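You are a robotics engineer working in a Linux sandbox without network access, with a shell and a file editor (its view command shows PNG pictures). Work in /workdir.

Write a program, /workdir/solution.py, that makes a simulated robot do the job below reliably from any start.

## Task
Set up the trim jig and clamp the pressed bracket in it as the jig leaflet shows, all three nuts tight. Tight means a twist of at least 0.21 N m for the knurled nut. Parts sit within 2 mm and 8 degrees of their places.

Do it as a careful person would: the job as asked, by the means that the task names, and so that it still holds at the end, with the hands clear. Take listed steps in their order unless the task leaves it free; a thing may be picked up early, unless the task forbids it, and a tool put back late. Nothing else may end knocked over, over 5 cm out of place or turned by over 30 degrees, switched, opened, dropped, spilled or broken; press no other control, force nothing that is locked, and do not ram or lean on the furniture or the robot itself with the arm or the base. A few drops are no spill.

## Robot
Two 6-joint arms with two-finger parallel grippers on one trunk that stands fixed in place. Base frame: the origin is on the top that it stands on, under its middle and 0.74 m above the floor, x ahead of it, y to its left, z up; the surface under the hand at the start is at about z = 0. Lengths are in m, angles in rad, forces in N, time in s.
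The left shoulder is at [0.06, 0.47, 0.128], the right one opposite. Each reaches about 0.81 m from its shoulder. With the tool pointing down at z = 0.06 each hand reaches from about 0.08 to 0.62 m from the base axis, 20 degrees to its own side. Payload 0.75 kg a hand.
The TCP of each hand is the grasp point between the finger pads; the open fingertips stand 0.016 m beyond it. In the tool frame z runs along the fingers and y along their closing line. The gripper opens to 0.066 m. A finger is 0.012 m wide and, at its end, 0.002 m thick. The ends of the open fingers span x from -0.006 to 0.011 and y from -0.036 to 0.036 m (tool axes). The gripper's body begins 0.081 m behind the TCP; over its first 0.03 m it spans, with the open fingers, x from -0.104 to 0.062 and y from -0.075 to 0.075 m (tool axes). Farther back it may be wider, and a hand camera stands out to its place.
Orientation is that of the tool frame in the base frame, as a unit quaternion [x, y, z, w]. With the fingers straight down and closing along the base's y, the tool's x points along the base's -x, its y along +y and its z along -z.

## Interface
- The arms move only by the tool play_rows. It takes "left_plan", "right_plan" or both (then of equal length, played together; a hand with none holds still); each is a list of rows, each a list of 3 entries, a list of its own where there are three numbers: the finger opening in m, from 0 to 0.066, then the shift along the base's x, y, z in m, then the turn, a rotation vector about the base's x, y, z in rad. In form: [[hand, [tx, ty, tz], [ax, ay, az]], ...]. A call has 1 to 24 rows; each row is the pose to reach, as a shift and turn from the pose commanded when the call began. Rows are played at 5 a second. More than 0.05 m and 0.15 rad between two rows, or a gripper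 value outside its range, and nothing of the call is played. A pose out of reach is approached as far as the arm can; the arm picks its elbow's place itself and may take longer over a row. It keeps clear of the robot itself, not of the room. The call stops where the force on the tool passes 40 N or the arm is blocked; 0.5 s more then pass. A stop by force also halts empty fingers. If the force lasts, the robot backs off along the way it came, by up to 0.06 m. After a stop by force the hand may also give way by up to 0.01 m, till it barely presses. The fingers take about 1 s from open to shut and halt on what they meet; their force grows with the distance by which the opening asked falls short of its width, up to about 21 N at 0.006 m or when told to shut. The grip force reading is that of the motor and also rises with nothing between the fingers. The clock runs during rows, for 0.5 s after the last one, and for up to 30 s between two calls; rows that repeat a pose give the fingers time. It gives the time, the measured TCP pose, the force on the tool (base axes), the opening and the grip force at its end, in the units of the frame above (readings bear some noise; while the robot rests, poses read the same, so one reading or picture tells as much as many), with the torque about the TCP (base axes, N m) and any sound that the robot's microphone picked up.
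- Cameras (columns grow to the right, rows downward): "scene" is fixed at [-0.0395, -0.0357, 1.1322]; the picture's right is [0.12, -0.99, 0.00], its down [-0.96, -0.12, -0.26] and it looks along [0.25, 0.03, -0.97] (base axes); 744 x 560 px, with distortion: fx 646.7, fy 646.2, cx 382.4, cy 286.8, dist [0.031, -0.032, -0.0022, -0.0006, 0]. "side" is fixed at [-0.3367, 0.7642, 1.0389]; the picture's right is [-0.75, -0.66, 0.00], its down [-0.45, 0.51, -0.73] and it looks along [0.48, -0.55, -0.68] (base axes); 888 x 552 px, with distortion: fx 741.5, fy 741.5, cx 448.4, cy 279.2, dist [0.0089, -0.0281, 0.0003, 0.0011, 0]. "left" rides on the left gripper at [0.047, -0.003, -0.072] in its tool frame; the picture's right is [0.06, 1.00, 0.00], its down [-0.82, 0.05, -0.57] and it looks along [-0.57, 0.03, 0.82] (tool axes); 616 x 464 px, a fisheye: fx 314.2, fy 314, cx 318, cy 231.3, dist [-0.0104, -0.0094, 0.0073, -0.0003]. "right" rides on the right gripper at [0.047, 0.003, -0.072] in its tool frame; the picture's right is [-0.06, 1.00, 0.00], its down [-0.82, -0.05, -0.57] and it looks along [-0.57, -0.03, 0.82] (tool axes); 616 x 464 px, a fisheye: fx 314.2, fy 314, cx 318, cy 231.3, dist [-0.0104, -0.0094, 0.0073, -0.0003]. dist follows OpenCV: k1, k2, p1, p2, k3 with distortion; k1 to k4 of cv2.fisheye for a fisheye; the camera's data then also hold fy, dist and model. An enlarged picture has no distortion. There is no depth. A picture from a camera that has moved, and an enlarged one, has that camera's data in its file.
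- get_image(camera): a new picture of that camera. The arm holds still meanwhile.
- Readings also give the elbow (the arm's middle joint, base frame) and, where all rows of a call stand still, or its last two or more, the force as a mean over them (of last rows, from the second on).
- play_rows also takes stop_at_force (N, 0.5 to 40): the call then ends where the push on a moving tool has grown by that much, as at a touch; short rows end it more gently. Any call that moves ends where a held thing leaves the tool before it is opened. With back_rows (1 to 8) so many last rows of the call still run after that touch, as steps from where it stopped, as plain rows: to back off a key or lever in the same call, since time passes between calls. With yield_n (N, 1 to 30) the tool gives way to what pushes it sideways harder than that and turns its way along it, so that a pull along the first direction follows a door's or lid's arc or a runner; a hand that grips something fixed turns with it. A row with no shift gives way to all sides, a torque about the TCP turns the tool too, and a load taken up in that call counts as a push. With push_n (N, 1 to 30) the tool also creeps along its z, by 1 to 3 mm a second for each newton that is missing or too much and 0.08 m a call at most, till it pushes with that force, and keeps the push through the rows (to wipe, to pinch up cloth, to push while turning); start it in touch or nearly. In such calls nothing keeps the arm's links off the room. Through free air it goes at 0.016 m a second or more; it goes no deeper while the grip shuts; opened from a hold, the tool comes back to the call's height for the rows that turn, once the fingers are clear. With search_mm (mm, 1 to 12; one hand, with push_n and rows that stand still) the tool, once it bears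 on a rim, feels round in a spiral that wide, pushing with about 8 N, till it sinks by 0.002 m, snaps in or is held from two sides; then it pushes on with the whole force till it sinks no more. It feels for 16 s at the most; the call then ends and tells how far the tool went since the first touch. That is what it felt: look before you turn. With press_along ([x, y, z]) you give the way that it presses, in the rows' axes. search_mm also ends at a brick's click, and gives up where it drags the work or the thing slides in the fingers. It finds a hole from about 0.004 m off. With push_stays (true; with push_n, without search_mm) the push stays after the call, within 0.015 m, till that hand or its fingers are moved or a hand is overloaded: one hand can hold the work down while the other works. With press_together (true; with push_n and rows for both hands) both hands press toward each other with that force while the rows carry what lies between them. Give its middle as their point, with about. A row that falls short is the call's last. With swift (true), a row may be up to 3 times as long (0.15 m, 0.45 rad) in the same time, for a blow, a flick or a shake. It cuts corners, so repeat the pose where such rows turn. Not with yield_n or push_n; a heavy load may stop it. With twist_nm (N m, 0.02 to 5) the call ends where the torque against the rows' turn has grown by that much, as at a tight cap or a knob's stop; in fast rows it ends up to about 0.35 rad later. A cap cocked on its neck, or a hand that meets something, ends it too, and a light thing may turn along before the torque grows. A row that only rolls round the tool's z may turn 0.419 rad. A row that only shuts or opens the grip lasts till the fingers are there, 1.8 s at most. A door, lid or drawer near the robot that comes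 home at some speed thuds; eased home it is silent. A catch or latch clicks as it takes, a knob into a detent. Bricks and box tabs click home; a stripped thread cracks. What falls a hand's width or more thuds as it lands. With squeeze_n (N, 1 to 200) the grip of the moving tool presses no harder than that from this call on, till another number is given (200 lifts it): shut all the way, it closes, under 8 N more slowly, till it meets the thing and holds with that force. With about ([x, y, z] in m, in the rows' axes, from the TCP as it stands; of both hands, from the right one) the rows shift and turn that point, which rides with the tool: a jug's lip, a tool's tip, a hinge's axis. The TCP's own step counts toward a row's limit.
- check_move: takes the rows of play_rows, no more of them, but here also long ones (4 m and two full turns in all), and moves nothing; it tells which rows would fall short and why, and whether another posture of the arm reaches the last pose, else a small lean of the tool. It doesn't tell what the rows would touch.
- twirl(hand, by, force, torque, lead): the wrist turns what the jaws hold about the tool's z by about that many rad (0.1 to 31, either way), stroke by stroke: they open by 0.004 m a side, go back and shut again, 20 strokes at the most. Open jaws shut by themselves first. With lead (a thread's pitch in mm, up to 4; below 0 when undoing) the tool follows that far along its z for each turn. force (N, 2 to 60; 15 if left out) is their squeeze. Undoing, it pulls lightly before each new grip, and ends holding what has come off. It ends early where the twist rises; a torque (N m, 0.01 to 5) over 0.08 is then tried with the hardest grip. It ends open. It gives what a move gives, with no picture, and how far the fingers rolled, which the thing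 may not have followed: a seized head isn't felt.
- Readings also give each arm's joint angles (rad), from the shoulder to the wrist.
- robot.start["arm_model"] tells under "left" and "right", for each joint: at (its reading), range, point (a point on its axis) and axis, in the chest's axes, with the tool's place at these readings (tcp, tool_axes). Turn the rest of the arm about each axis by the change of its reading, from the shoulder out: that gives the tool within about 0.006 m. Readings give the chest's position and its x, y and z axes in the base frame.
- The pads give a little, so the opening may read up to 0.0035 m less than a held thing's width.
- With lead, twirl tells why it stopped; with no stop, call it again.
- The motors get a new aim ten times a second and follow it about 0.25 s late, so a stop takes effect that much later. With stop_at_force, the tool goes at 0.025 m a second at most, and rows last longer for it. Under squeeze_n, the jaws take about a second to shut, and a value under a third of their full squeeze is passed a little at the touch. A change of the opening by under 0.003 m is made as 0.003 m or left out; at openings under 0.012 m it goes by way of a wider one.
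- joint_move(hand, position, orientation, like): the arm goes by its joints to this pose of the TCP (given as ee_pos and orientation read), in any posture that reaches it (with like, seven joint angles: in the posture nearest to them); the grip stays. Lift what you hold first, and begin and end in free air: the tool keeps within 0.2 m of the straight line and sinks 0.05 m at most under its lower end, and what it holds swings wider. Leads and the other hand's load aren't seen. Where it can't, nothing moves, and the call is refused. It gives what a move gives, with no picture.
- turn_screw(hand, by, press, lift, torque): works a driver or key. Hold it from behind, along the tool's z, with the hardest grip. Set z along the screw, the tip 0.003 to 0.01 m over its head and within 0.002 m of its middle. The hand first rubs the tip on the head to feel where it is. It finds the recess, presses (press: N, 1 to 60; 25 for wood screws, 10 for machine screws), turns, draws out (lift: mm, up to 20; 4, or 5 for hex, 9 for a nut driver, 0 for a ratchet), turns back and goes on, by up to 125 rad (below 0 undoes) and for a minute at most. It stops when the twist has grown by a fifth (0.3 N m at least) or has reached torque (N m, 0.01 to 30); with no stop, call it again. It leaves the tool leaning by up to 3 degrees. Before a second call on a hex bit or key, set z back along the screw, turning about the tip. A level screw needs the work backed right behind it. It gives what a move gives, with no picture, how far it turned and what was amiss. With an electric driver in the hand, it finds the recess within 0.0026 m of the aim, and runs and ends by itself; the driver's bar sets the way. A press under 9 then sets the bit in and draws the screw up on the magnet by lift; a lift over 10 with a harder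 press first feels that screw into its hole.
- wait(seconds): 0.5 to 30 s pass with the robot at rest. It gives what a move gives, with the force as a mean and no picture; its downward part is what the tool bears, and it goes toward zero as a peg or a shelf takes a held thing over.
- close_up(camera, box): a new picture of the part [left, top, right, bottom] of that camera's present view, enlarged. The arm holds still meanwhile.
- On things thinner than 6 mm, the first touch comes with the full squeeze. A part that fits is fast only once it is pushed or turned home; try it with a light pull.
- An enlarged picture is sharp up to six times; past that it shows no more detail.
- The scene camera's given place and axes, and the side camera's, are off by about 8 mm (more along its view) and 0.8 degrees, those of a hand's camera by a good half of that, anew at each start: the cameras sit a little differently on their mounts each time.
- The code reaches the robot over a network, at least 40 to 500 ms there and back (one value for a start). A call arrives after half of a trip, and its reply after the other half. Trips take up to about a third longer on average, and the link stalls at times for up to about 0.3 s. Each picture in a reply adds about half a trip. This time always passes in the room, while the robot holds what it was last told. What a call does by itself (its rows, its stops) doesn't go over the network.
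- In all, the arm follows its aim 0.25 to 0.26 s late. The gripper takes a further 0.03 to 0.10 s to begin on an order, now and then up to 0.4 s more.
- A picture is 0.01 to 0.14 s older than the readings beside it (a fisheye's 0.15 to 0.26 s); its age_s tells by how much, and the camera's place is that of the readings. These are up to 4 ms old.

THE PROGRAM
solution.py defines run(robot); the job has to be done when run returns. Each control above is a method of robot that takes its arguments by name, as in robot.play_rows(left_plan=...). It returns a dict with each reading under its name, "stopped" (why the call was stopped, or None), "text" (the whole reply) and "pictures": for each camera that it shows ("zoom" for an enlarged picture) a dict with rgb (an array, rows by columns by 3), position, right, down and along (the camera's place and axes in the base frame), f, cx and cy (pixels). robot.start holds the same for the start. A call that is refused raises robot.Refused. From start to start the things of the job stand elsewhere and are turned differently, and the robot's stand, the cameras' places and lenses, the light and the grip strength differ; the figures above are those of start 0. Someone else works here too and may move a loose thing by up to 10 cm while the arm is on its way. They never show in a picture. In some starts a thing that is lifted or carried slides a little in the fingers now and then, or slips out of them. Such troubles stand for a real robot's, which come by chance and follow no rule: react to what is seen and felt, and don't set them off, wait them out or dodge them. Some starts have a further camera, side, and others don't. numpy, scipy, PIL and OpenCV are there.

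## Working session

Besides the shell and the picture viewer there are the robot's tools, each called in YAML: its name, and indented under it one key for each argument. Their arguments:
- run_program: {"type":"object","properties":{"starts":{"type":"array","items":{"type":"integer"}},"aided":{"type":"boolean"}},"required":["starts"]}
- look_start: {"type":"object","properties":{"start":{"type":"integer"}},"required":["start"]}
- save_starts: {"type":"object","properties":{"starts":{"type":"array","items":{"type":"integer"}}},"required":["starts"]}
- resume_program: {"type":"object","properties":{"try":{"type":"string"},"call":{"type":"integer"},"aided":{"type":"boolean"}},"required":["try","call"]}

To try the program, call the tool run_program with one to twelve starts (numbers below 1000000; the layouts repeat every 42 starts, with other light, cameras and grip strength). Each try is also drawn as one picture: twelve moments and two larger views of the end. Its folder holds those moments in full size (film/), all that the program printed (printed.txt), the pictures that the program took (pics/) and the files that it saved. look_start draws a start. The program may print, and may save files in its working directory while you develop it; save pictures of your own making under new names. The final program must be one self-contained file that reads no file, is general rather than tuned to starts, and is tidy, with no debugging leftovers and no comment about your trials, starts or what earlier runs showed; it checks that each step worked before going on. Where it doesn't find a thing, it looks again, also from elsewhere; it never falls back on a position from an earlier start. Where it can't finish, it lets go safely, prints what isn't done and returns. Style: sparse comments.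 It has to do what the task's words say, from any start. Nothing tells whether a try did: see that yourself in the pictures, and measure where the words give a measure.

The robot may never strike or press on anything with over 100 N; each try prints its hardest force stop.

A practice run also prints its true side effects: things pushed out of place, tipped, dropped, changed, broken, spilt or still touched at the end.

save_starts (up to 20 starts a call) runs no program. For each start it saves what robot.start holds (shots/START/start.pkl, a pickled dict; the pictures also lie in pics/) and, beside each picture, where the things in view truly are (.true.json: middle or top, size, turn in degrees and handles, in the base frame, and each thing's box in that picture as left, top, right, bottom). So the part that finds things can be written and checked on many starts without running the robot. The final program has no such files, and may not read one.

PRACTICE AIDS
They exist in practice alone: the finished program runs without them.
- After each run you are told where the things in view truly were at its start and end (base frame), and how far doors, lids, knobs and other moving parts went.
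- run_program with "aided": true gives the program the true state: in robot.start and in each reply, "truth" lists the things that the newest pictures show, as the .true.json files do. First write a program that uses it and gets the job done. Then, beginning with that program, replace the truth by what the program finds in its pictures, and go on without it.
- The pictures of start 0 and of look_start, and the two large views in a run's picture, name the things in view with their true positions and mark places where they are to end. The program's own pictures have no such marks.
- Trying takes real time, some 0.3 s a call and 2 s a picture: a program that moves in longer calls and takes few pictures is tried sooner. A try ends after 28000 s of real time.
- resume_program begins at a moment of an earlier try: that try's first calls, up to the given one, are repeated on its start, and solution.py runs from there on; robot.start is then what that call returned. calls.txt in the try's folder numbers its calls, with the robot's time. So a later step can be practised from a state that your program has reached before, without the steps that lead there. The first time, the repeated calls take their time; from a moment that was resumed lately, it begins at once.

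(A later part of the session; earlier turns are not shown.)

```bash
cd /workdir; cat src/00_head.py src/10_arm.py src/15_shapes.py
```

```text
"""Sets up the trim jig and clamps the bracket in it, in the leaflet's order."""
from functools import cache

import cv2
import numpy as np
from scipy.ndimage import grey_dilation, grey_opening, map_coordinates
from scipy.optimize import least_squares
from scipy.spatial.transform import Rotation

MM = 1e-3
X, Y, Z = np.eye(3)
DOWN = np.diag([-1.0, 1.0, -1.0])


class Trouble(Exception):
    """A step did not work out."""


# ---------------------------------------------------------------- poses

def unit(v):
    return v / np.maximum(np.linalg.norm(v, axis=-1, keepdims=True), 1e-12)


def turn(w):
    return Rotation.from_rotvec(w).as_matrix()


def turn_of(R):
    return Rotation.from_matrix(R).as_rotvec()


def spin(axis, a):
    """Rotation(s) by a about coordinate axis 0, 1 or 2."""
    a = np.asarray(a, float)
    R = np.zeros(a.shape + (3, 3))
    i, j = (axis + 1) % 3, (axis + 2) % 3
    R[..., axis, axis] = 1
    R[..., i, i] = R[..., j, j] = np.cos(a)
    R[..., j, i] = np.sin(a)
    R[..., i, j] = -np.sin(a)
    return R


def pose(p=(0, 0, 0), R=np.eye(3)):
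    p, R = np.asarray(p, float), np.asarray(R, float)
    T = np.zeros(np.broadcast_shapes(p.shape[:-1], R.shape[:-2]) + (4, 4))
    T[..., :3, :3], T[..., :3, 3], T[..., 3, 3] = R, p, 1
    return T


def flat(x, y, yaw, z=0.0):
    return pose((x, y, z), spin(2, yaw))


def inv(T):
    Rt = np.swapaxes(T[..., :3, :3], -1, -2)
    return pose(-(Rt @ T[..., :3, 3:])[..., 0], Rt)


def apply(T, P):
    return np.asarray(P) @ T[:3, :3].T + T[:3, 3]


def shifted(T, d):
    return pose(T[..., :3, 3] + d, T[..., :3, :3])


def twist(x):
    return pose(x[:3], turn(x[3:6]))


def yaw_of(T):
    return np.arctan2(T[1, 0], T[0, 0])


def angle(a, b):
    return np.arccos(np.clip(unit(a) @ unit(b), -1, 1))


def frame_along(z, x=X):
    """Rotation whose third axis is z and whose first axis is nearest to x."""
    z = unit(np.asarray(z, float))
    y = np.cross(z, x if abs(unit(x) @ z) < 0.999 else Y)
    y = unit(y)
    return np.column_stack([np.cross(y, z), y, z])
# ---------------------------------------------------------------- arms

UPPER, CRANK, FOREARM, HAND = 0.3, 0.0595, 0.3, 0.1998
Q_LOW = np.array([-2.6, -1.5, 0.50, -2.2, 0.22, -2.93])
Q_HIGH = np.array([2.6, 1.16, 2.85, 2.2, 2.10, 2.93])
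OPEN = 0.066
SLIP = np.array([0.9, 1.5, 1.5, 2.2, 2.0, 1.5]) * MM
TRUST = np.array([0.7, 0.8, 0.7, 0.5, 0.5, 0.5])
SUBSETS = (np.arange(1, 64)[:, None] >> np.arange(6) & 1).astype(bool)


class Arm:
    """One arm. Joint angles and poses are the calibrated ones; those of the robot's own model are called plain."""

    def __init__(self, robot, name):
        self.robot, self.name = robot, name
        start = robot.start
        model = start['arm_model'][name]
        chest = np.array(start['chest position'])
        self.base = np.array(model['point'][1]) + np.round(chest, 3)
        self.side = np.sign(self.base[1])
        self.signs = np.array([-1, 1, 1, -1, 1, -1.0]) if model['axis'][0][2] < 0 else np.ones(6)
        tool = pose(np.array(model['tcp']) + chest, np.array(model['tool_axes']).T)
        self.nominal_mount = inv(tool) @ given_pose(start['pictures'][name])
        self.nominal_mount[:3, :3] = Rotation.from_matrix(self.nominal_mount[:3, :3]).as_matrix()
        self.offsets, self.mount_error, self.stand = np.zeros(6), np.zeros(6), np.eye(4)
        self.opening = min(start[name + '_grip_width'], OPEN)
        self.load = 0.0
        self.read(start)
        self.lose_track()

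    def plain_links(self, q):
        """Frames of the upper arm, the forearm and the tool."""
        R1 = spin(2, q[..., 0]) @ spin(1, q[..., 1])
        R2 = R1 @ spin(1, q[..., 2])
        R = R2 @ spin(2, q[..., 3]) @ spin(1, q[..., 4]) @ spin(2, q[..., 5])
        elbow = self.base + R1 @ np.array([CRANK, 0, UPPER])
        tcp = elbow + R2[..., 2] * FOREARM + R[..., 2] * HAND
        return pose(self.base, R1), pose(elbow, R2), pose(tcp, R)

    def links(self, q):
        return [self.stand @ T for T in self.plain_links(q)]

    def plain_fk(self, q):
        return self.plain_links(np.asarray(q))[2]

    def fk(self, q):
        return self.stand @ self.plain_fk(q)

    def ik(self, T):
        """Joint angles for pose(s) T, and their distance from the nearest limit."""
        return self.plain_ik(inv(self.stand) @ T)

    def plain_ik(self, T):
        R = T[..., :3, :3]
        w = T[..., :3, 3] - R[..., 2] * HAND - self.base
        upper, crank = np.hypot(UPPER, CRANK), np.arctan2(CRANK, UPPER)
        cos = ((w ** 2).sum(-1) - upper ** 2 - FOREARM ** 2) / (2 * upper * FOREARM)
        bend = np.arccos(np.clip(cos, -1, 1))
        q0 = np.arctan2(w[..., 1], w[..., 0])
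        q1 = (np.arctan2(np.hypot(w[..., 0], w[..., 1]), w[..., 2]) - crank
              - np.arctan2(FOREARM * np.sin(bend), upper + FOREARM * np.cos(bend)))
        M = np.swapaxes(spin(2, q0) @ spin(1, q1 + bend + crank), -1, -2) @ R
        q = np.stack([q0, q1, bend + crank, np.arctan2(M[..., 1, 2], M[..., 0, 2]),
                      np.arccos(np.clip(M[..., 2, 2], -1, 1)),
                      np.arctan2(M[..., 2, 1], -M[..., 2, 0])], -1)
        return q, np.minimum(q - Q_LOW, Q_HIGH - q).min(-1)

    def jacobian(self, q, point=None):
        upper, fore, tool = self.links(q)
        point = tool[:3, 3] if point is None else point
        wrist = fore[:3, 3] + fore[:3, 2] * FOREARM
        axes = np.array([Z, fore[:3, 1], fore[:3, 1], fore[:3, 2],
                         fore[:3, :3] @ spin(2, q[3])[:, 1], tool[:3, 2]])
        pivots = np.array([upper[:3, 3], upper[:3, 3], fore[:3, 3], wrist, wrist, wrist])
        return np.vstack([np.cross(axes, point - pivots).T, axes.T])

    @property
    def q(self):
        return self.reading + self.offsets

    @property
    def tool(self):
        return self.fk(self.q)

    @property
    def mount(self):
        return pose(self.mount_error[:3]) @ self.nominal_mount @ pose(R=turn(self.mount_error[3:]))

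    def read(self, reply):
        q = np.delete(reply[self.name + '_joint angles'], 2) * self.signs
        J = self.jacobian(q)[:3]
        miss = reply[self.name + '_ee_pos'] - self.plain_fk(q)[:3, 3]
        self.reading = q + np.linalg.solve(J.T @ J + 0.02 * np.eye(6), J.T @ miss)
        self.width = reply[self.name + '_grip_width']
        self.force = np.array(reply[self.name + '_ft_force'])
        self.reply = reply

    def slack(self, q):
        """How far each joint hangs from its aim under gravity, and half its dead band."""
        _, fore, tool = self.plain_links(q)
        out = spin(2, q[0])[:, 0]
        elbow, tip = (fore[:3, 3] - self.base) @ out, (tool[:3, 3] - self.base) @ out
        wrist = elbow + FOREARM * fore[:3, 2] @ out
        torque = 9.81 * (0.65 * elbow + 0.845 * wrist + 0.30 * tip) - 6.0
        sag = np.array([0.3, 22.5 + 3.3 * torque, 6.0, 0.5, 0.3, 0.3]) * MM
        band = np.array([3.2, 19.5 + 2.0 * torque, 8.0, 3.0, 3.6, 3.4]) * MM
        return sag + self.give(q, -9.81 * self.load * Z), band

    def give(self, q, force, point=None):
        """Joint deflection under a force on the tool."""
        return self.jacobian(q, point)[:3].T @ force / np.array([250, 265, 227, 80, 90, 60.0])

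    def sync(self, q):
        """Goes to q by an absolute move, after which the commanded pose is known."""
        aim = q - self.offsets - self.slack(q)[0]
        T = self.plain_fk(aim)
        self.read(self.robot.joint_move(
            hand=self.name, position=T[:3, 3].tolist(), like=np.insert(aim * self.signs, 2, 0).tolist(),
            orientation=Rotation.from_matrix(T[:3, :3]).as_quat().tolist()))
        self.aim, self.command, self.wander, self.lost = aim, T, np.zeros(6), False

    def lose_track(self):
        """After a move that the robot ended or steered itself, the commanded pose can only be guessed."""
        self.aim = self.reading - self.slack(self.q)[0]
        self.command, self.wander, self.lost = self.plain_fk(self.aim), np.zeros(6), True

    def play(self, aims, openings=None, **options):
        """Plays joint aims as rows. Returns why the call was stopped, or None."""
        openings = [self.opening] * len(aims) if openings is None else openings
        steps, last = [], self.aim
        for aim, opening in zip(aims, openings):
            n = 1
            while True:
                between = np.linspace(last, aim, n + 1)
                T = self.plain_fk(between)
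                excess = max(np.linalg.norm(np.diff(T[:, :3, 3], axis=0), axis=1).max() / 0.048,
                             np.linalg.norm(turn_of((T[1:] @ inv(T[:-1]))[:, :3, :3]), axis=1).max() / 0.146)
                if excess <= 1:
                    break
                n = max(n + 1, int(n * excess))
            steps += [(q, opening) for q in between[1:]]
            last = aim
        for i in range(0, len(steps), 24):
            A, chunk = self.command, steps[i:i + 24]
            rows = [[float(opening), (B[:3, 3] - A[:3, 3]).round(4).tolist(),
                     turn_of(B[:3, :3] @ A[:3, :3].T).round(4).tolist()]
                    for B, opening in ((self.plain_fk(aim), opening) for aim, opening in chunk)]
            self.read(self.robot.play_rows(**{self.name + '_plan': rows}, **options))
            self.aim, self.opening = chunk[-1]
            self.command = pose(A[:3, 3] + rows[-1][1], turn(rows[-1][2]) @ A[:3, :3])
            if self.reply['stopped']:
                self.lose_track()
                return self.reply['stopped']
        return None

    def aim_for(self, q, way):
        """The aim that drags each joint to q in the given direction."""
        sag, band = self.slack(q)
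        return q - self.offsets - sag - self.wander + way * band

    def follow(self, path, opening=None, push=None, rest=1, **options):
        """Follows joint waypoints, leading each joint by its dead band."""
        aims, last, way = [], self.q, np.zeros(6)
        for q in path:
            moving = np.abs(q - last) > 0.6 * MM
            way = np.where(moving, np.sign(q - last), way)
            if not aims:
                aims.append(self.aim_for(last, 0.8 * way))
            aims.append(self.aim_for(q, way))
            last = np.where(moving, q, last)
        if push is not None:
            aims += [aims[-1] + self.give(q, push) * f for f in (0.5, 1.0)]
        aims += [aims[-1]] * rest
        stopped = self.play(aims, None if opening is None else [opening] * len(aims), **options)
        if push is None and not stopped:
            self.learn(q, way)
        return stopped

    def learn(self, q, way):
        limit = np.inf if self.lost else 15 * MM
        self.wander = np.clip(self.wander + (self.q - q) * np.abs(way) * TRUST, -limit, limit)

    def line(self, T, step=0.03, start=None):
        """Joint waypoints on the straight line to pose T."""
        A = self.tool if start is None else start
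        d, w = T[:3, 3] - A[:3, 3], turn_of(T[:3, :3] @ A[:3, :3].T)
        n = int(max(np.linalg.norm(d) / step, np.linalg.norm(w) / (3 * step))) + 1
        f = np.arange(1, n + 1)[:, None] / n
        q, margin = self.ik(pose(A[:3, 3] + f * d, turn(f * w) @ A[:3, :3]))
        if margin.min() < -0.09:
            raise Trouble('a pose is out of reach')
        return list(q)

    def miss(self, T, point):
        return np.r_[apply(T, point) - apply(self.tool, point), turn_of(T[:3, :3] @ self.tool[:3, :3].T)]

    def nudge(self, T, point, tolerance):
        """One small move toward T. Joints stick and slip, so only those that are worth it are moved."""
        J = self.jacobian(self.q, apply(self.tool, point))
        Jw, error = J / tolerance[:, None], self.miss(T, point) / tolerance
        best = (np.inf, None, None)
        for joints in SUBSETS:
            step = np.zeros(6)
            step[joints] = np.linalg.solve(Jw[:, joints].T @ Jw[:, joints] + np.eye(joints.sum()) * 100,
                                           Jw[:, joints].T @ error)
            aim = np.where(joints, self.aim_for(self.q + step, np.sign(step)), self.aim)
            travel = np.linalg.norm(J[:3] @ (aim - self.aim))
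            cost = (((Jw @ step - error) ** 2).sum() + ((Jw * SLIP * joints) ** 2).sum()
                    + min(travel, 0.015) * 0.06 * MM / tolerance[0] ** 2)
            best = min(best, (cost, step, aim), key=lambda b: b[0])
        goal = self.q + best[1]
        stopped = self.play([best[2]] * 2)
        if not stopped:
            self.learn(goal, np.sign(best[1]))
        return stopped

    def settle(self, T, point=(0, 0, 0), across=0.6 * MM, along=1.0 * MM, lean=0.015, tries=8):
        """Small corrections till the given point of the tool is where pose T puts it."""
        for _ in range(tries + 1):
            miss = self.miss(T, point)
            if np.hypot(*miss[:2]) < across and abs(miss[2]) < along and np.linalg.norm(miss[3:]) < lean:
                return True
            if _ == tries or self.nudge(T, point, np.array([across, across, along, lean, lean, lean])):
                return False

    def grip(self, opening, **options):
        return self.play([self.aim], [opening], **options)
# ---------------------------------------------------------------- shapes (given in mm, kept in m)

class Section:
    """A plane outline with a table of the signed distance to it."""

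    def __init__(self, corners, holes=()):
        self.corners = np.array(corners, float) * MM
        self.cell = max(np.ptp(self.corners, axis=0).max() / 250, 0.25 * MM)
        self.low = self.corners.min(0) - 0.03
        self.high = self.corners.max(0) + 0.03
        grid = np.stack(np.meshgrid(*map(np.arange, self.low, self.high + 2 * self.cell, [self.cell] * 2),
                                    indexing='ij'), -1)
        gap, inside = np.full(grid.shape[:2], np.inf), np.zeros(grid.shape[:2], bool)
        for a, b in zip(self.corners, np.roll(self.corners, -1, 0)):
            d, side = grid - a, b - a
            t = np.clip(d @ side / (side @ side), 0, 1)
            gap = np.minimum(gap, np.linalg.norm(d - t[..., None] * side, axis=-1))
            if side[1]:
                inside ^= ((d[..., 1] < 0) != (d[..., 1] < side[1])) & (d[..., 0] < d[..., 1] * side[0] / side[1])
        self.table = np.where(inside, -gap, gap)
        for hole in np.reshape(holes, (-1, 3)) * MM:
            self.table = np.maximum(self.table, hole[2] - np.linalg.norm(grid - hole[:2], axis=-1))

    def distance(self, u, v):
        i, j = ((np.clip(w, self.low[k], self.high[k]) - self.low[k]) / self.cell for k, w in enumerate((u, v)))
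        return map_coordinates(self.table, [i, j], order=1)


def circle(x, y, z, r, n=24):
    """Edge samples, as rows of a point and a direction, of a level circle."""
    a = (np.arange(n) + 0.5) * 2 * np.pi / n
    c, s = np.cos(a), np.sin(a)
    return np.c_[(x + r * c) * MM, (y + r * s) * MM, np.full(n, z * MM), -s, c, np.zeros(n)]


def stroke(a, b, step):
    """Edge samples of a straight line."""
    a, b = np.array(a, float), np.array(b, float)
    n = int(round(np.linalg.norm(b - a) / step))
    return np.c_[(a + (np.arange(n)[:, None] + 0.5) / max(n, 1) * (b - a)) * MM, np.tile(unit(b - a), (n, 1))]


def outline(corners, z, step):
    return np.vstack([stroke([*a, z], [*b, z], step) for a, b in zip(corners, np.roll(corners, -1, 0))])


def moved(T, edges):
    return np.c_[apply(T, edges[:, :3]), edges[:, 3:] @ T[:3, :3].T]


def oblong(x, y):
    return [(-x, -y), (x, -y), (x, y), (-x, y)]


class Turned:
    """A body turned about z from a profile of (radius, height), from the bottom to the top."""

    def __init__(self, profile):
        self.profile = np.array(profile, float)
        self.section = Section(np.vstack([self.profile, self.profile[::-1] * (-1, 1)]))
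        r = self.profile[:, 0].max()
        self.box = np.array([(-r, -r, profile[0][1]), (r, r, profile[-1][1])]) * MM
        self.rings = np.vstack([circle(0, 0, z, r, int(12 + 2.2 * r)) for r, z in profile])

    def distance(self, P):
        return self.section.distance(np.hypot(P[..., 0], P[..., 1]), P[..., 2])

    def edges(self, eye):
        edges, eye = [self.rings], eye / MM
        for (r0, z0), (r1, z1) in zip(self.profile, self.profile[1:]):
            if z1 - z0 > 1:
                cos = (r0 + (r1 - r0) / (z1 - z0) * (eye[2] - z0)) / max(np.hypot(*eye[:2]), 1e-6)
                for a in np.arctan2(eye[1], eye[0]) + np.arccos(cos) * np.array([-1, 1]) if abs(cos) < 1 else ():
                    c, s = np.cos(a), np.sin(a)
                    edges.append(stroke((r0 * c, r0 * s, z0), (r1 * c, r1 * s, z1), 2.0))
        return np.vstack(edges)


class Slab:
    """An outline in x and y, with round holes (x, y, radius), drawn out between two heights."""

    def __init__(self, corners, bottom, top, step=5.0, holes=()):
        self.section = Section(corners, holes)
        self.box = np.c_[[np.min(corners, 0), np.max(corners, 0)], [bottom, top]] * MM
        self.lines = np.vstack([outline(corners, bottom, step), outline(corners, top, step)]
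                               + [stroke([*c, bottom], [*c, top], step) for c in corners])

    def distance(self, P):
        across = self.section.distance(P[..., 0], P[..., 1])
        along = np.maximum(self.box[0, 2] - P[..., 2], P[..., 2] - self.box[1, 2])
        return np.minimum(np.maximum(across, along), 0) + np.hypot(np.maximum(across, 0), np.maximum(along, 0))

    def edges(self, eye):
        return self.lines


class Shape:
    """Solids, each at its pose, and further edges such as those of holes."""

    def __init__(self, solids, marks=(), marks_only=False):
        self.solids = [s if isinstance(s, tuple) else (s, np.eye(4)) for s in solids]
        self.outlined = [] if marks_only else self.solids
        self.marks = np.vstack([np.zeros((0, 6)), *marks])
        corners = np.vstack([apply(T, np.array(np.meshgrid(*solid.box.T)).reshape(3, -1).T)
                             for solid, T in self.solids])
        self.box = np.array([corners.min(0), corners.max(0)])
        self.middle, self.radius = self.box.mean(0), np.linalg.norm(self.box[1] - self.box[0]) / 2

    def distance(self, P, far=0.025):
        """Signed distance, cut off at far."""
        gap = np.full(P.shape[:-1], far)
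        for solid, T in self.solids:
            Q = apply(inv(T), P)
            near = ((Q > solid.box[0] - far) & (Q < solid.box[1] + far)).all(-1)
            if near.any():
                gap[near] = np.minimum(gap[near], solid.distance(Q[near]))
        return gap

    def edges(self, eye):
        return np.vstack([self.marks] + [moved(T, solid.edges(apply(inv(T), eye))) for solid, T in self.outlined])


def at(x, y, z=0.0):
    return pose(np.array([x, y, z]) * MM)


SPIGOT = [(4.4, 0), (5.9, 1.5), (5.9, 12)]
REST = Shape([Turned(SPIGOT + [(11, 12), (11, 31), (10, 32)])])
PIN = Shape([Turned(SPIGOT + [(11, 12), (11, 32), (4.4, 32), (4.4, 37.4), (1.2, 46)])])
HEEL = Shape([Turned(SPIGOT + [(11, 12), (11, 34.8), (3, 34.8), (3, 38.6), (1.8, 40)])])
GUIDE = Shape([Turned(SPIGOT + [(10.35, 12), (10.35, 60), (5.3, 72)])])
NUT = Shape([Turned([(9, 0), (9, 6), (14, 6), (14, 17)])], [circle(0, 0, z, 4.2) for z in (0, 17)])
WASHER = Shape([Turned([(12, 0), (12, 4)])], [circle(0, 0, z, 5.2) for z in (0, 4)])
STRAP = Shape([Slab([(-42, -12), (22, -12), (38, -6), (38, 6), (22, 12), (-42, 12)], 0.5, 9.5, 3)],
              [circle(x, 0, z, r) for x, r in ((0, 5.35), (-32, 4.7)) for z in (0, 10)])
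HAT = [(-46, 0), (46, 0), (46, 3), (18.5, 3), (18.5, 29.2), (-18.5, 29.2), (-18.5, 3), (-46, 3)]
PIN_HOLES = Shape([(Slab(HAT, -116, 116, 7), pose(R=spin(0, np.pi / 2)))], [circle(32, y, 3.1, 4.9) for y in (-96, 96)], True)
BRACKET = Shape(PIN_HOLES.solids, [PIN_HOLES.marks] + [circle(0, y, 29.3, 7.5) for y in (-70, 0, 70)])
STUD = Turned([(3.2, 18), (3.2, 30), (3.9, 31), (3.9, 65.5), (2.6, 66.7)])
BOLT = Turned([(7, 18), (7, 23)])

PLATE_TOP = 18 * MM
HOLES = [(x, y) for x in (-96, -32, 32, 96) for y in (-96, -48, 0, 48, 96)] + [(0, 128), (0, -128)]
STUDS = [(64, 0), (-64, 96), (-64, -96)]
PLATE_HOLES = np.array([(x, y, 18) for x, y in HOLES]) * MM
PLATE = Shape([Slab(oblong(115, 150), 0, 18, 12, [(x, y, 6.3) for x, y in HOLES])] + [(STUD, at(*s)) for s in STUDS]
              + [(BOLT, at(*b)) for b in oblong(102, 138)], [circle(x, y, 18, 6.3, 16) for x, y in HOLES])

RACK_HOLES = [(x, y) for x in (-81, -27, 27, 81) for y in (-54, 0, 54)]
RACK = Shape([Slab(oblong(106, 78), 0, 19, 10, [(x, y, 6.5) for x, y in RACK_HOLES])],
             [circle(x, y, 19, 6.5, 16) for x, y in RACK_HOLES])
PEDESTAL, SPIKE = Turned([(8, 4), (8, 15), (3.3, 15), (3.3, 19)]), Turned([(8, 4), (8, 14), (3.3, 14), (3.3, 22)])
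RAIL = Slab(oblong(4, 58), 4, 15, 8)
TRAY = Shape([Slab(oblong(105, 65), 0, 4, 6), (RAIL, at(35, 0)), (RAIL, at(75, 0))]
             + [(solid, at(x, y)) for solid, x in ((PEDESTAL, -27), (SPIKE, -83)) for y in (-46, 0, 46)])
TRAY_PLACES = [(shape, at(x, y, 15)) for shape, x in ((STRAP, 57), (WASHER, -27)) for y in (-46, 0, 46)]
FULL_TRAY = Shape(TRAY.solids + [(shape.solids[0][0], T) for shape, T in TRAY_PLACES])
LEAFLET = Shape([(Slab([(0, 2), (148, 259), (185, 2)], -210, 210, 10), pose(R=spin(0, np.pi / 2)))])
MAST = Shape([Turned([(50, 0), (50, 42), (36, 42), (36, 100)]),
              (Turned([(20, 0), (20, 500)]), pose((-0.004, 0, 0.09), spin(1, -0.33)))])
SHOULDER = Shape([Turned([(108, 0), (108, 14), (78, 14), (78, 80), (62, 80), (62, 160)]),
                  (Slab(oblong(70, 55), 0, 65, 50), at(-140, 0))])
```

```bash
cd /workdir; cat src/40_world.py src/42_kinds.py src/50_plan.py src/60_cell.py
```

```text
# ---------------------------------------------------------------- the room, and moving in it

FAR = 0.025


def shell(low, high, step):
    """Points on the faces of a box."""
    grid = np.stack(np.meshgrid(*(np.linspace(a, b, int(np.ceil((b - a) / step)) + 1) for a, b in zip(low, high))), -1)
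    grid = grid.reshape(-1, len(low))
    return grid[(np.isclose(grid, low) | np.isclose(grid, high)).any(1)]


def finger_points():
    points = []
    for z in np.array([16, 13, 10, 6, 1, -5, -12, -20, -29, -39, -50, -62, -74]) * MM:
        x0, x1, y0, y1 = (np.interp(z, FINGER[:, 0], column) for column in FINGER.T[1:])
        step = 3.5 * MM + (16 * MM - z) / 9
        points.append(np.c_[(ring := shell((x0, y0), (x1, y1), step)), np.full(len(ring), z)])
    return np.vstack(points)


FINGER_POINTS = finger_points()
BODY_POINTS = np.vstack([shell((-36, -75, -108), (36, 75, -78), 15), shell((-110, -26, -138), (-36, 26, -93), 15),
                         shell((36, -18, -95), (63, 18, -71), 13)]) * MM


def hand_points(opening):
    """Points on the hand in the tool frame, and the room that each needs beyond what a fingertip needs."""
    finger = FINGER_POINTS + Y * opening / 2
    points = np.vstack([finger, finger * (1, -1, 1), BODY_POINTS])
    return points, np.clip(-0.07 * points[:, 2], 0, 6 * MM)


class Part:
    def __init__(self, kind, T):
        self.kind, self.T, self.seat = kind, T, None

    @property
    def middle(self):
        return apply(self.T, self.kind.shape.middle)


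class World:
    """What is known to stand where."""

    def __init__(self, arms):
        self.robot_body = [(MAST, pose())] + [(SHOULDER, pose(arm.base * (1, 1, 0))) for arm in arms]
        self.fixtures = {LEAFLET: flat(0.49, -0.05, 0)}
        self.parts = []
        self.right_wall, self.far_wall = -0.60, 0.72

    @property
    def plate(self):
        return self.fixtures[PLATE]

    def things(self, *without):
        return (self.robot_body + list(self.fixtures.items())
                + [(part.kind.shape, part.T) for part in self.parts if part not in without])

    def gaps(self, P, *without):
        """Distance from each point to the nearest thing, cut off at FAR."""
        gap = np.minimum(P[..., 2], FAR)
        low, high = (f(P.reshape(-1, 3), 0) for f in (np.min, np.max))
        for shape, T in self.things(*without):
            middle, half = apply(T, shape.middle), np.abs(T[:3, :3]) @ (shape.box[1] - shape.middle) + FAR
            if (middle + half < low).any() or (middle - half > high).any():
                continue
            near = P[..., 2] < middle[2] + half[2]
            for k in (0, 1):
                near &= np.abs(P[..., k] - middle[k]) < half[k]
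            if near.any():
                gap[near] = np.minimum(gap[near], shape.distance(apply(inv(T), P[near]), FAR))
        return gap

    def room(self, arm, q, opening, *without, load=None):
        """The least clearance of the arm, and of points that it carries, at each set of joint angles."""
        _, fore, tool = arm.links(np.atleast_2d(q))
        points, need = hand_points(opening)
        if load is not None:
            points, need = np.vstack([points, load]), np.r_[need, np.zeros(len(load))]
        P = points @ np.swapaxes(tool[:, :3, :3], 1, 2) + tool[:, None, :3, 3]
        gap = self.gaps(P, *without)
        gap = np.minimum(gap, np.minimum(P[..., 1] - self.right_wall, self.far_wall - P[..., 0]))
        gap = np.where(gap < FAR, gap - need, FAR).min(1)
        links = np.concatenate([T[:, None, :3, 3] + T[:, None, :3, 2] * along[:, None] for T, along in
                                ((tool, np.linspace(-0.13, -0.22, 5)), (fore, np.linspace(0.1, 0.3, 8)))], 1)
        ball = np.vstack([np.eye(3), -np.eye(3)]) * 0.03
        wide = self.gaps(links[:, :, None] + ball, *without).min((1, 2))
        return np.minimum(gap, np.where(wide < FAR, wide - 0.012, FAR))


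def resampled(path, arm):
    """Joint angles along a path of waypoints, close enough together to check for collisions."""
    out = []
    for a, b in zip(path, path[1:]):
        sweep = np.abs(b - a) @ np.array([0.55, 0.55, 0.45, 0.25, 0.25, 0.12])
        out.append(np.linspace(a, b, int(sweep / 0.015) + 2))
    return np.vstack(out)


def raised(arm, q, rise):
    """Joint angles with the hand higher up, and drawn in where the reach asks for it."""
    T = arm.fk(q)
    inward = unit((arm.base - T[:3, 3]) * (1, 1, 0))
    options, margin = arm.ik(shifted(T, rise * Z + np.linspace(0, rise, 6)[:, None] * inward))
    return options[(margin > 0).argmax()] if (margin > 0).any() else None


def route(world, arm, start, goal, opening, *without, load=None):
    """Waypoints from start to goal with the most room, or None."""
    ends = world.room(arm, np.array([start, goal]), opening, *without, load=load)
    high = lambda q: np.r_[q[0], arm.ik(pose(arm.base * (1, 1, 0) + (0.27, 0, 0.26), DOWN))[0][1:5], q[5]]
    best = (-np.inf, None)
    for level, home in ((0, 0), (0.11, 0), (0.14, 0), (0.18, 0), (0.23, 0), (0.18, 1), (0.23, 1)):
        a, b = (raised(arm, q, max(level - arm.fk(q)[2, 3], 0)) if level else q for q in (start, goal))
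        if a is None or b is None:
            continue
        path = [start, a] + [high(a), high(b)] * home + [b, goal]
        points = resampled(path, arm)
        tcp = arm.fk(points)[:, :3, 3]
        wanted = np.minimum(0.018, np.minimum(*(end + 0.25 * np.linalg.norm(tcp - tcp[i], axis=1) - 3 * MM
                                                for end, i in zip(ends, (0, -1)))))
        room = world.room(arm, points, opening, *without, load=load)
        spare = (room - wanted).min()
        if spare > best[0] and room.min() > min(ends.min(), 4 * MM) - 2 * MM:
            best = spare, [q for q, before in zip(path[1:], path) if np.abs(q - before).max() > 1e-3] or [goal]
        if best[0] >= 0:
            break
    return best[1]


def view_poses(arm, point, distance, steepness, headings):
    """Tool poses from which the camera sees the point, clear of the fingers, from these directions."""
    R = spin(2, headings) @ spin(1, steepness + 0.38 - np.pi / 2) @ DOWN
    sight = spin(2, headings) @ np.array([np.cos(steepness), 0, -np.sin(steepness)])
    return pose(point - distance * sight - R @ arm.mount[:3, 3], R)
# ---------------------------------------------------------------- the kinds of parts

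class Hold:
    """A way to hold a part: the pads' point (tool x, z) lies on the part's point; all in mm and degrees."""

    def __init__(self, point, pad, pitch, width, cost=0.0, frame=np.eye(3), final=True):
        R = frame @ spin(1, -np.radians(pitch)) @ DOWN
        self.G = pose((np.array(point) - R @ (pad[0], 0, pad[1])) * MM, R)
        self.width, self.cost, self.final = width * MM, cost, final


PITCHES = (0, 15, -15, 28, -28, 40, -40, 50, -50, 62, -62, 76, -76, 90, -90, 110, -110, 130, -130)
ENDWISE = spin(0, np.pi / 2)


def peg_holds(width, length, heights):
    holds = [Hold((0, 0, height), pad, pitch, width, cost + extra, final=abs(pitch) < 65)
             for height, cost in heights for pad, extra in (((3.5, 7), 0), ((4.5, 10.5), 0.08)) for pitch in PITCHES]
    holds += [Hold((0, 0, 6), (4.5, 12.5), pitch, 11.8, 0.9, final=False) for pitch in (90, -90, 70, -70, 110, -110)]
    if length < 50:
        holds.append(Hold((0, 0, length / 2), (4, 9), 0, length, 0.8, ENDWISE, False))
    return holds


def bar_holds(points, pad, width, frame):
    return [Hold(point, pad, pitch, width, cost + abs(pitch) / 150, frame @ spin(2, yaw))
            for point, cost in points for yaw in (0, np.pi) for pitch in PITCHES[:7]]


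class Kind:
    """A kind of part. Its seats are given in the plate's frame; it slides into them over the depth (mm)."""

    def __init__(self, name, shape, colour, mass, seats, depth, holds, flips=False):
        self.name, self.shape, self.colour, self.mass = name, shape, colour, mass
        self.seats = [at(*seat[:3]) @ flat(0, 0, np.radians(seat[3]) if seat[3:] else 0) for seat in seats]
        self.depth, self.holds = depth * MM, holds
        self.round = isinstance(shape.solids[0][0], Turned)
        self.symmetries = pose(R=spin(2, np.arange(24 if self.round else 1) * np.pi / 12))
        if flips:
            over = pose(shape.middle * (0, 0, 2), spin(0, np.pi))
            self.symmetries = np.concatenate([self.symmetries, over @ self.symmetries])
        step = max(shape.radius / 25, 0.8 * MM)
        grid = np.stack(np.meshgrid(*(np.arange(a + step / 2, b, step) for a, b in shape.box.T)), -1).reshape(-1, 3)
        self.body = grid[shape.distance(grid) < 0]
        self.centre = self.body.mean(0) * ((0, 0, 1) if self.round else 1)
        lines = shape.edges(X)[:, :3]
        if self.round:
            lines = np.vstack([lines @ spin(2, a) for a in np.arange(4) * np.pi / 4])
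        self.skin = lines[np.unique(np.floor(lines / (4 * MM)), axis=0, return_index=True)[1]]


RESTS = Kind('rest button', REST, 'black', 0.07, [(32, 0, 6), (-32, 96, 6), (-32, -96, 6)], 12,
             peg_holds(22, 32, [(24.5, 0), (28, 0.2), (20, 0.1)]))
PINS = Kind('locating pin', PIN, 'brass', 0.08, [(32, 96, 6), (32, -96, 6)], 12,
            peg_holds(22, 46, [(24.5, 0), (28, 0.2), (20, 0.1)]))
HEELS = Kind('heel post', HEEL, 'blue', 0.07, [(96, 0, 6), (-96, 96, 6), (-96, -96, 6)], 12,
             peg_holds(22, 40, [(26, 0), (30, 0.2), (20, 0.1)]))
GUIDES = Kind('guide post', GUIDE, 'red', 0.06, [(0, 128, 6), (0, -128, 6)], 12,
              peg_holds(20.7, 72, [(38, 0), (50, 0.1), (26, 0.1)]))
BRACKETS = Kind('bracket', BRACKET, 'grey', 0.25, [(0, 0, 38)], 14,
                bar_holds([((0, 0, 18), 0), ((0, 20, 18), 0.5), ((0, -20, 18), 0.5)], (3.5, 7), 37, spin(2, np.pi / 2)))
STRAPS = Kind('strap', STRAP, 'grey', 0.06, [(x, y, 41, 180 * (x > 0)) for x, y in STUDS], 25.7,
              bar_holds([((-5, 0, 5), 0), ((-20, 0, 5), 0.3), ((10, 0, 5), 0.3)], (4.5, 12.5), 24, np.eye(3)), True)
WASHERS = Kind('washer', WASHER, 'grey', 0.01, [(x, y, 51) for x, y in STUDS], 15.7,
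               [Hold((0, 0, 2), (4.5, z), pitch, 24, cost + abs(pitch) / 150)
                for z, cost in ((11, 0), (14.7, 0.4)) for pitch in PITCHES[:7]], True)
NUTS = Kind('nut', NUT, 'brass', 0.04, [(x, y, 55) for x, y in STUDS], 11.7,
            [Hold((0, 0, 11.5), (0, 6.5), 0, 28), Hold((0, 0, 8.5), (4, 9), 0, 17, 0.8, ENDWISE, False)]
            + [Hold((0, 0, 11.5), pad, pitch, 28, cost, final=False)
               for pad, cost in (((3.5, 7), 0.05), ((4.5, 11), 0.12)) for pitch in PITCHES])
PEGS = [RESTS, PINS, HEELS, GUIDES]
ORDER = PEGS + [BRACKETS, STRAPS, WASHERS, NUTS]
# ---------------------------------------------------------------- planning how a part gets to its seat

LIFT = 0.045
GAPES = (15 * MM, 7 * MM)


class Place:
    """A pose for a part. One on a fixture is reached by sliding down over the depth."""

    def __init__(self, T, cost=0.0, fixture=None, depth=0.0, seat=None):
        self.T, self.cost, self.fixture, self.depth, self.seat = T, cost, fixture, depth, seat


class Stance:
    """How an arm holds a part at a place."""

    def __init__(self, arm, hold, place, symmetry, opening):
        self.arm, self.hold, self.place, self.symmetry, self.opening = arm, hold, place, symmetry, opening
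        self.tool = place.T @ symmetry @ hold.G


def way_in(T):
    """The direction from which open fingers come to pose(s) T: as nearly from above as they can."""
    return unit(Z - T[..., 2:3, 1] * T[..., :3, 1])


def reach_costs(arm, T):
    """The cost of working at tool poses T, as far as the arm alone goes."""
    margin = np.minimum(arm.ik(T)[1], arm.ik(shifted(T, LIFT * way_in(T)))[1] + 0.03)
    tilt = np.arccos(np.clip(-T[..., 2, 2], -1, 1))
    cost = 0.3 * tilt ** 2 + 0.5 * ramp(margin, 0.25, 0) ** 2 + np.abs(T[..., 2, 1])
    return np.where((margin > 0) & (tilt < 1.15) & (np.abs(T[..., 2, 1]) < 0.6), cost, np.inf)


def room_costs(world, arm, T, width, *without):
    """The cost of the narrowness at tool poses T and above them, and the best opening for each."""
    poses = shifted(T[:, None], np.array([0, 0.3, 1])[:, None] * LIFT * way_in(T)[:, None])
    q = arm.ik(poses)[0].reshape(-1, 6)
    costs, openings = np.full(len(T), np.inf), np.zeros(len(T))
    for gape, extra in zip(GAPES, (0, 0.25)):
        if costs.min() > extra + 0.1:
            opening = min(width + gape, OPEN)
            room = world.room(arm, q, opening, *without).reshape(len(T), -1).min(1)
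            cost = np.where(room > 0.6 * MM, extra + 0.8 * ramp(room, 0.009, 0) ** 2, np.inf)
            openings[cost < costs], costs = opening, np.minimum(cost, costs)
    return costs, openings


def is_free(world, part, T, margin):
    """Whether the other loose parts leave room for the part at pose T and above it."""
    P = apply(T, part.kind.skin) + np.arange(0.003, LIFT, 0.007)[:, None, None] * Z
    return all(other.kind.shape.distance(apply(inv(other.T), P)).min() > margin for other in world.parts
               if other is not part and other.seat is None and np.linalg.norm(other.middle - T[:3, 3]) < 0.25)


def seats_for(world, part):
    taken = [other.seat for other in world.parts if other.kind is part.kind]
    return [Place(world.plate @ T, 0, PLATE, part.kind.depth, i) for i, T in enumerate(part.kind.seats) if i not in taken]


def table_spots(world, part, count):
    """Free spots on the table: spread out, roomy and near the middle."""
    P = level_grid((0.13, -0.4), (0.52, 0.45), 0.0, 0.01).reshape(-1, 3)
    reach = np.linalg.norm((part.kind.skin - part.kind.centre)[:, :2], axis=1).max()
    around = np.vstack([circle(0, 0, 12, r / MM, 12)[:, :3] for r in np.linspace(0.01, reach + 0.028, 4)])
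    room = world.gaps(P[:, None] + around, part).min(1)
    worth = np.where(room > 3 * MM, room * 10 - np.abs(P[:, 1] - 0.01), -np.inf)
    spots = []
    while len(spots) < count and worth.max() > -np.inf:
        spots.append(P[worth.argmax()])
        worth[np.linalg.norm(P - spots[-1], axis=1) < 0.06 + 0.025 * len(spots)] = -np.inf
    return spots


def stopovers(world, part):
    """Places where the part can be set down and taken anew."""
    kind, places = part.kind, []
    if kind in PEGS:
        wanted = [tuple(np.round(T[:2, 3] / MM)) for peg in PEGS for T in peg.seats]
        holes = [(PLATE, at(*xy, 6), 0.3) for xy in HOLES if xy not in wanted]
        holes += [(RACK, at(*xy, 7), 0.1) for xy in RACK_HOLES if RACK in world.fixtures]
        places += [Place(world.fixtures[fixture] @ T, cost, fixture, kind.depth) for fixture, T, cost in holes]
    for p in table_spots(world, part, 6):
        for yaw in np.arange(8) * np.pi / 4:
            if kind not in PEGS and (yaw == 0 or not kind.round):
                places.append(Place(flat(*p[:2], yaw), 0.1))
            if kind in PEGS or kind is NUTS:
                R = spin(2, yaw) @ spin(1, np.pi / 2)
                places.append(Place(pose(p + kind.shape.box[1, 0] * Z - R @ kind.centre, R), 0.6))
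    return [place for place in places if is_free(world, part, place.T, 4 * MM)]


def plan(world, arms, part, goals, stops=(), held=None, shunned=()):
    """The cheapest transfers, as pairs of stances, that bring a part to one of the goals, and their cost.

    held is the arm and hold where the part is in a hand already. Collisions are checked only where it matters."""
    kind = part.kind
    goals = [goal for goal in goals if is_free(world, part, goal.T, 1.5 * MM)]
    if not goals or not (held or is_free(world, part, part.T, -1.5 * MM)):
        return np.inf, None
    places = [Place(part.T), *stops, *goals]
    holds = [held[1]] * bool(held) + kind.holds
    grips = [(arm, hold) for arm in arms for hold in holds]
    tools = np.array([place.T for place in places])[:, None, None] @ kind.symmetries @ np.array([h.G for h in holds])[:, None]
    costs = np.concatenate([reach_costs(arm, tools) for arm in arms], 1)
    for i, place in enumerate(places):
        if place.seat is not None:
            costs[i, [not hold.final for _, hold in grips]] = np.inf
    for arm, T in shunned:
        alike = np.abs(tools - T).max((-2, -1)) < 0.3
        alike &= np.linalg.norm(tools[..., :3, 3] - T[:3, 3], axis=-1) < 0.012
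        costs[:, arms.index(arm) * len(holds):][:, :len(holds)] += 0.7 * alike
    checked = {}
    if held:
        costs[0] = np.inf
        costs[0, grips.index(held), 0], checked[0, grips.index(held)] = 0, np.zeros(len(kind.symmetries))
    fixed = np.array([hold.cost + 1 for _, hold in grips])
    extra = np.array([place.cost for place in places])
    while True:
        least = costs.min(2)
        ways = least[:, None] + least[None] + fixed
        step = ways.min(2) + extra
        step[len(places) - len(goals):] = step[:, 0] = np.inf
        total, paths = step[0], [[0, i] for i in range(len(places))]
        for _ in range(3 * bool(stops)):
            via = (total[:, None] + step).argmin(0)
            longer = total[via] + step[via, np.arange(len(places))]
            paths = [paths[v] + [i] if longer[i] < total[i] else paths[i] for i, v in enumerate(via)]
            total = np.minimum(total, longer)
        goal = len(places) - len(goals) + total[-len(goals):].argmin()
        if total[goal] == np.inf:
            return np.inf, None
        used = [(i, ways[a, b].argmin()) for a, b in zip(paths[goal], paths[goal][1:]) for i in (a, b)]
        unchecked = [key for key in used if key not in checked]
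        if not unchecked:
            break
        for i, g in unchecked[:1] + [key for key in unchecked[1:] if key[0] == goal]:
            (arm, hold), possible = grips[g], np.isfinite(costs[i, g])
            checked[i, g] = np.zeros(len(possible))
            narrow, checked[i, g][possible] = room_costs(world, arm, tools[i, g % len(holds), possible], hold.width, part)
            costs[i, g, possible] += narrow
    stances = [Stance(*grips[g], places[i], kind.symmetries[k := costs[i, g].argmin()], checked[i, g][k]) for i, g in used]
    return total[goal], list(zip(stances[::2], stances[1::2]))
# ---------------------------------------------------------------- the robot at its table

# Offset from the plate's middle (x, y toward the arm's side, z), then the tool's yaw, pitch and roll.
CALIBRATION_POSES = [(0, 0.10, 0.22, 0, 0, 0), (0, 0.10, 0.16, -1.2, 0, 0), (0, 0.06, 0.14, 1.2, 0, 0),
                     (0, 0.06, 0.14, 2.6, 0, 0), (-0.04, 0, 0.135, 0, -0.5, 0), (0, 0.10, 0.135, 0, 0, 0.5),
                     (-0.03, 0.12, 0.135, -0.5, 0, -0.5), (0, 0.14, 0.18, 0.5, 0.2, 0), (0, 0.04, 0.18, -0.6, -0.3, 0.3)]
# Bearing from the shoulder toward the table's middle, distance, the tool's yaw and its backward lean.
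SURVEY_POSES = [(44, 0.42, 90, 15), (62, 0.42, 90, 15), (80, 0.42, 90, 15), (60, 0.25, 0, 25), (25, 0.39, 0, 22),
                (5, 0.39, 0, 22), (15, 0.24, 0, 25), (8, 0.30, -90, 15), (33, 0.30, -90, 15), (58, 0.30, -90, 15),
                (83, 0.30, -90, 15)]


class Cell:
    """Moves the arms about and takes pictures with them."""

    def __init__(self, robot):
        self.robot = robot
        self.arms = [Arm(robot, 'left'), Arm(robot, 'right')]
        self.world = World(self.arms)
        self.busy = None

    @staticmethod
    def home(arm):
        return arm.ik(pose(arm.base * (1, 1, 0) + (0.22, 0, 0.25), DOWN))[0]

    def travel(self, arm, q, opening=None, held=None, load=None):
        if self.busy not in (None, arm):
            other, self.busy = self.busy, None
            self.travel(other, self.home(other))
        self.busy = arm
        path = route(self.world, arm, arm.q, q, max(arm.opening, opening or 0), held, load=load)
        if path is None:
            raise Trouble('no free way for the %s arm' % arm.name)
        stopped = arm.follow(path, opening, rest=4)
        if stopped:
            raise Trouble('the %s arm was stopped: %s' % (arm.name, stopped))

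    def look(self, arm):
        view = View(self.robot.get_image(camera=arm.name)['pictures'][arm.name], arm)
        arm.reading = view.reading
        return view

    def zoom(self, view, points, margin=12):
        """An enlarged picture of these points, from where the view was taken."""
        uv = view.project(np.reshape(points, (-1, 3)))
        half = int(np.clip(np.ptp(uv, axis=0).max() / 2 + margin, 50, view.size[1] / 2 - 1))
        u, v = np.clip((uv.min(0) + uv.max(0)) / 2, half, view.size - half).astype(int).tolist()
        reply = self.robot.close_up(camera=view.arm.name, box=[u - half, v - half, u + half, v + half])
        return View(reply['pictures']['zoom'], view.arm)

    def calibrate(self):
        for arm in self.arms:
            arm.sync(self.home(arm))
        score, plate = find_plate(View(self.robot.get_image(camera='scene')['pictures']['scene']))
        calibration, views = Calibration(self.arms, plate), []
        self.world.fixtures = {PLATE: plate, LEAFLET: plate @ at(180, 0)}
        for arm in self.arms:
            used = 0
            for dx, dy, z, yaw, pitch, roll in CALIBRATION_POSES:
                p = calibration.plate[:3, 3] + (dx, dy * arm.side, z)
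                A = spin(2, np.arctan2(*(p - arm.base)[1::-1]))
                R = A @ spin(0, roll) @ spin(1, pitch) @ spin(2, yaw * arm.side) @ DOWN
                q, margin = arm.ik(pose(p - np.arange(0, 0.2, 0.01)[:, None] * A[:, 0], R))
                self.travel(arm, q[(margin > 0).argmax()])
                views.append(self.look(arm))
                used += calibration.add(views[-1], 0.2 if used < 2 else 0.1)
                if used == 7:
                    break
            if used < 4:
                raise Trouble('the %s camera does not find the plate' % arm.name)
            views += self.survey(arm)
        self.world.fixtures[PLATE] = calibration.plate
        for view in views:
            view.update()
        self.calibration = calibration
        return views

    def survey(self, arm, height=0.22):
        views = []
        for bearing, distance, yaw, lean in SURVEY_POSES:
            A = spin(2, np.radians(-arm.side * bearing))
            R = A @ spin(2, np.radians(-arm.side * yaw)) @ spin(1, np.radians(lean)) @ DOWN
            q, margin = arm.ik(pose(arm.base * (1, 1, 0) + A[:, 0] * distance + height * Z, R))
            if margin > 0 and self.world.room(arm, q, OPEN)[0] > 0.015:
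                self.travel(arm, q)
                views.append(self.look(arm))
        return views
```

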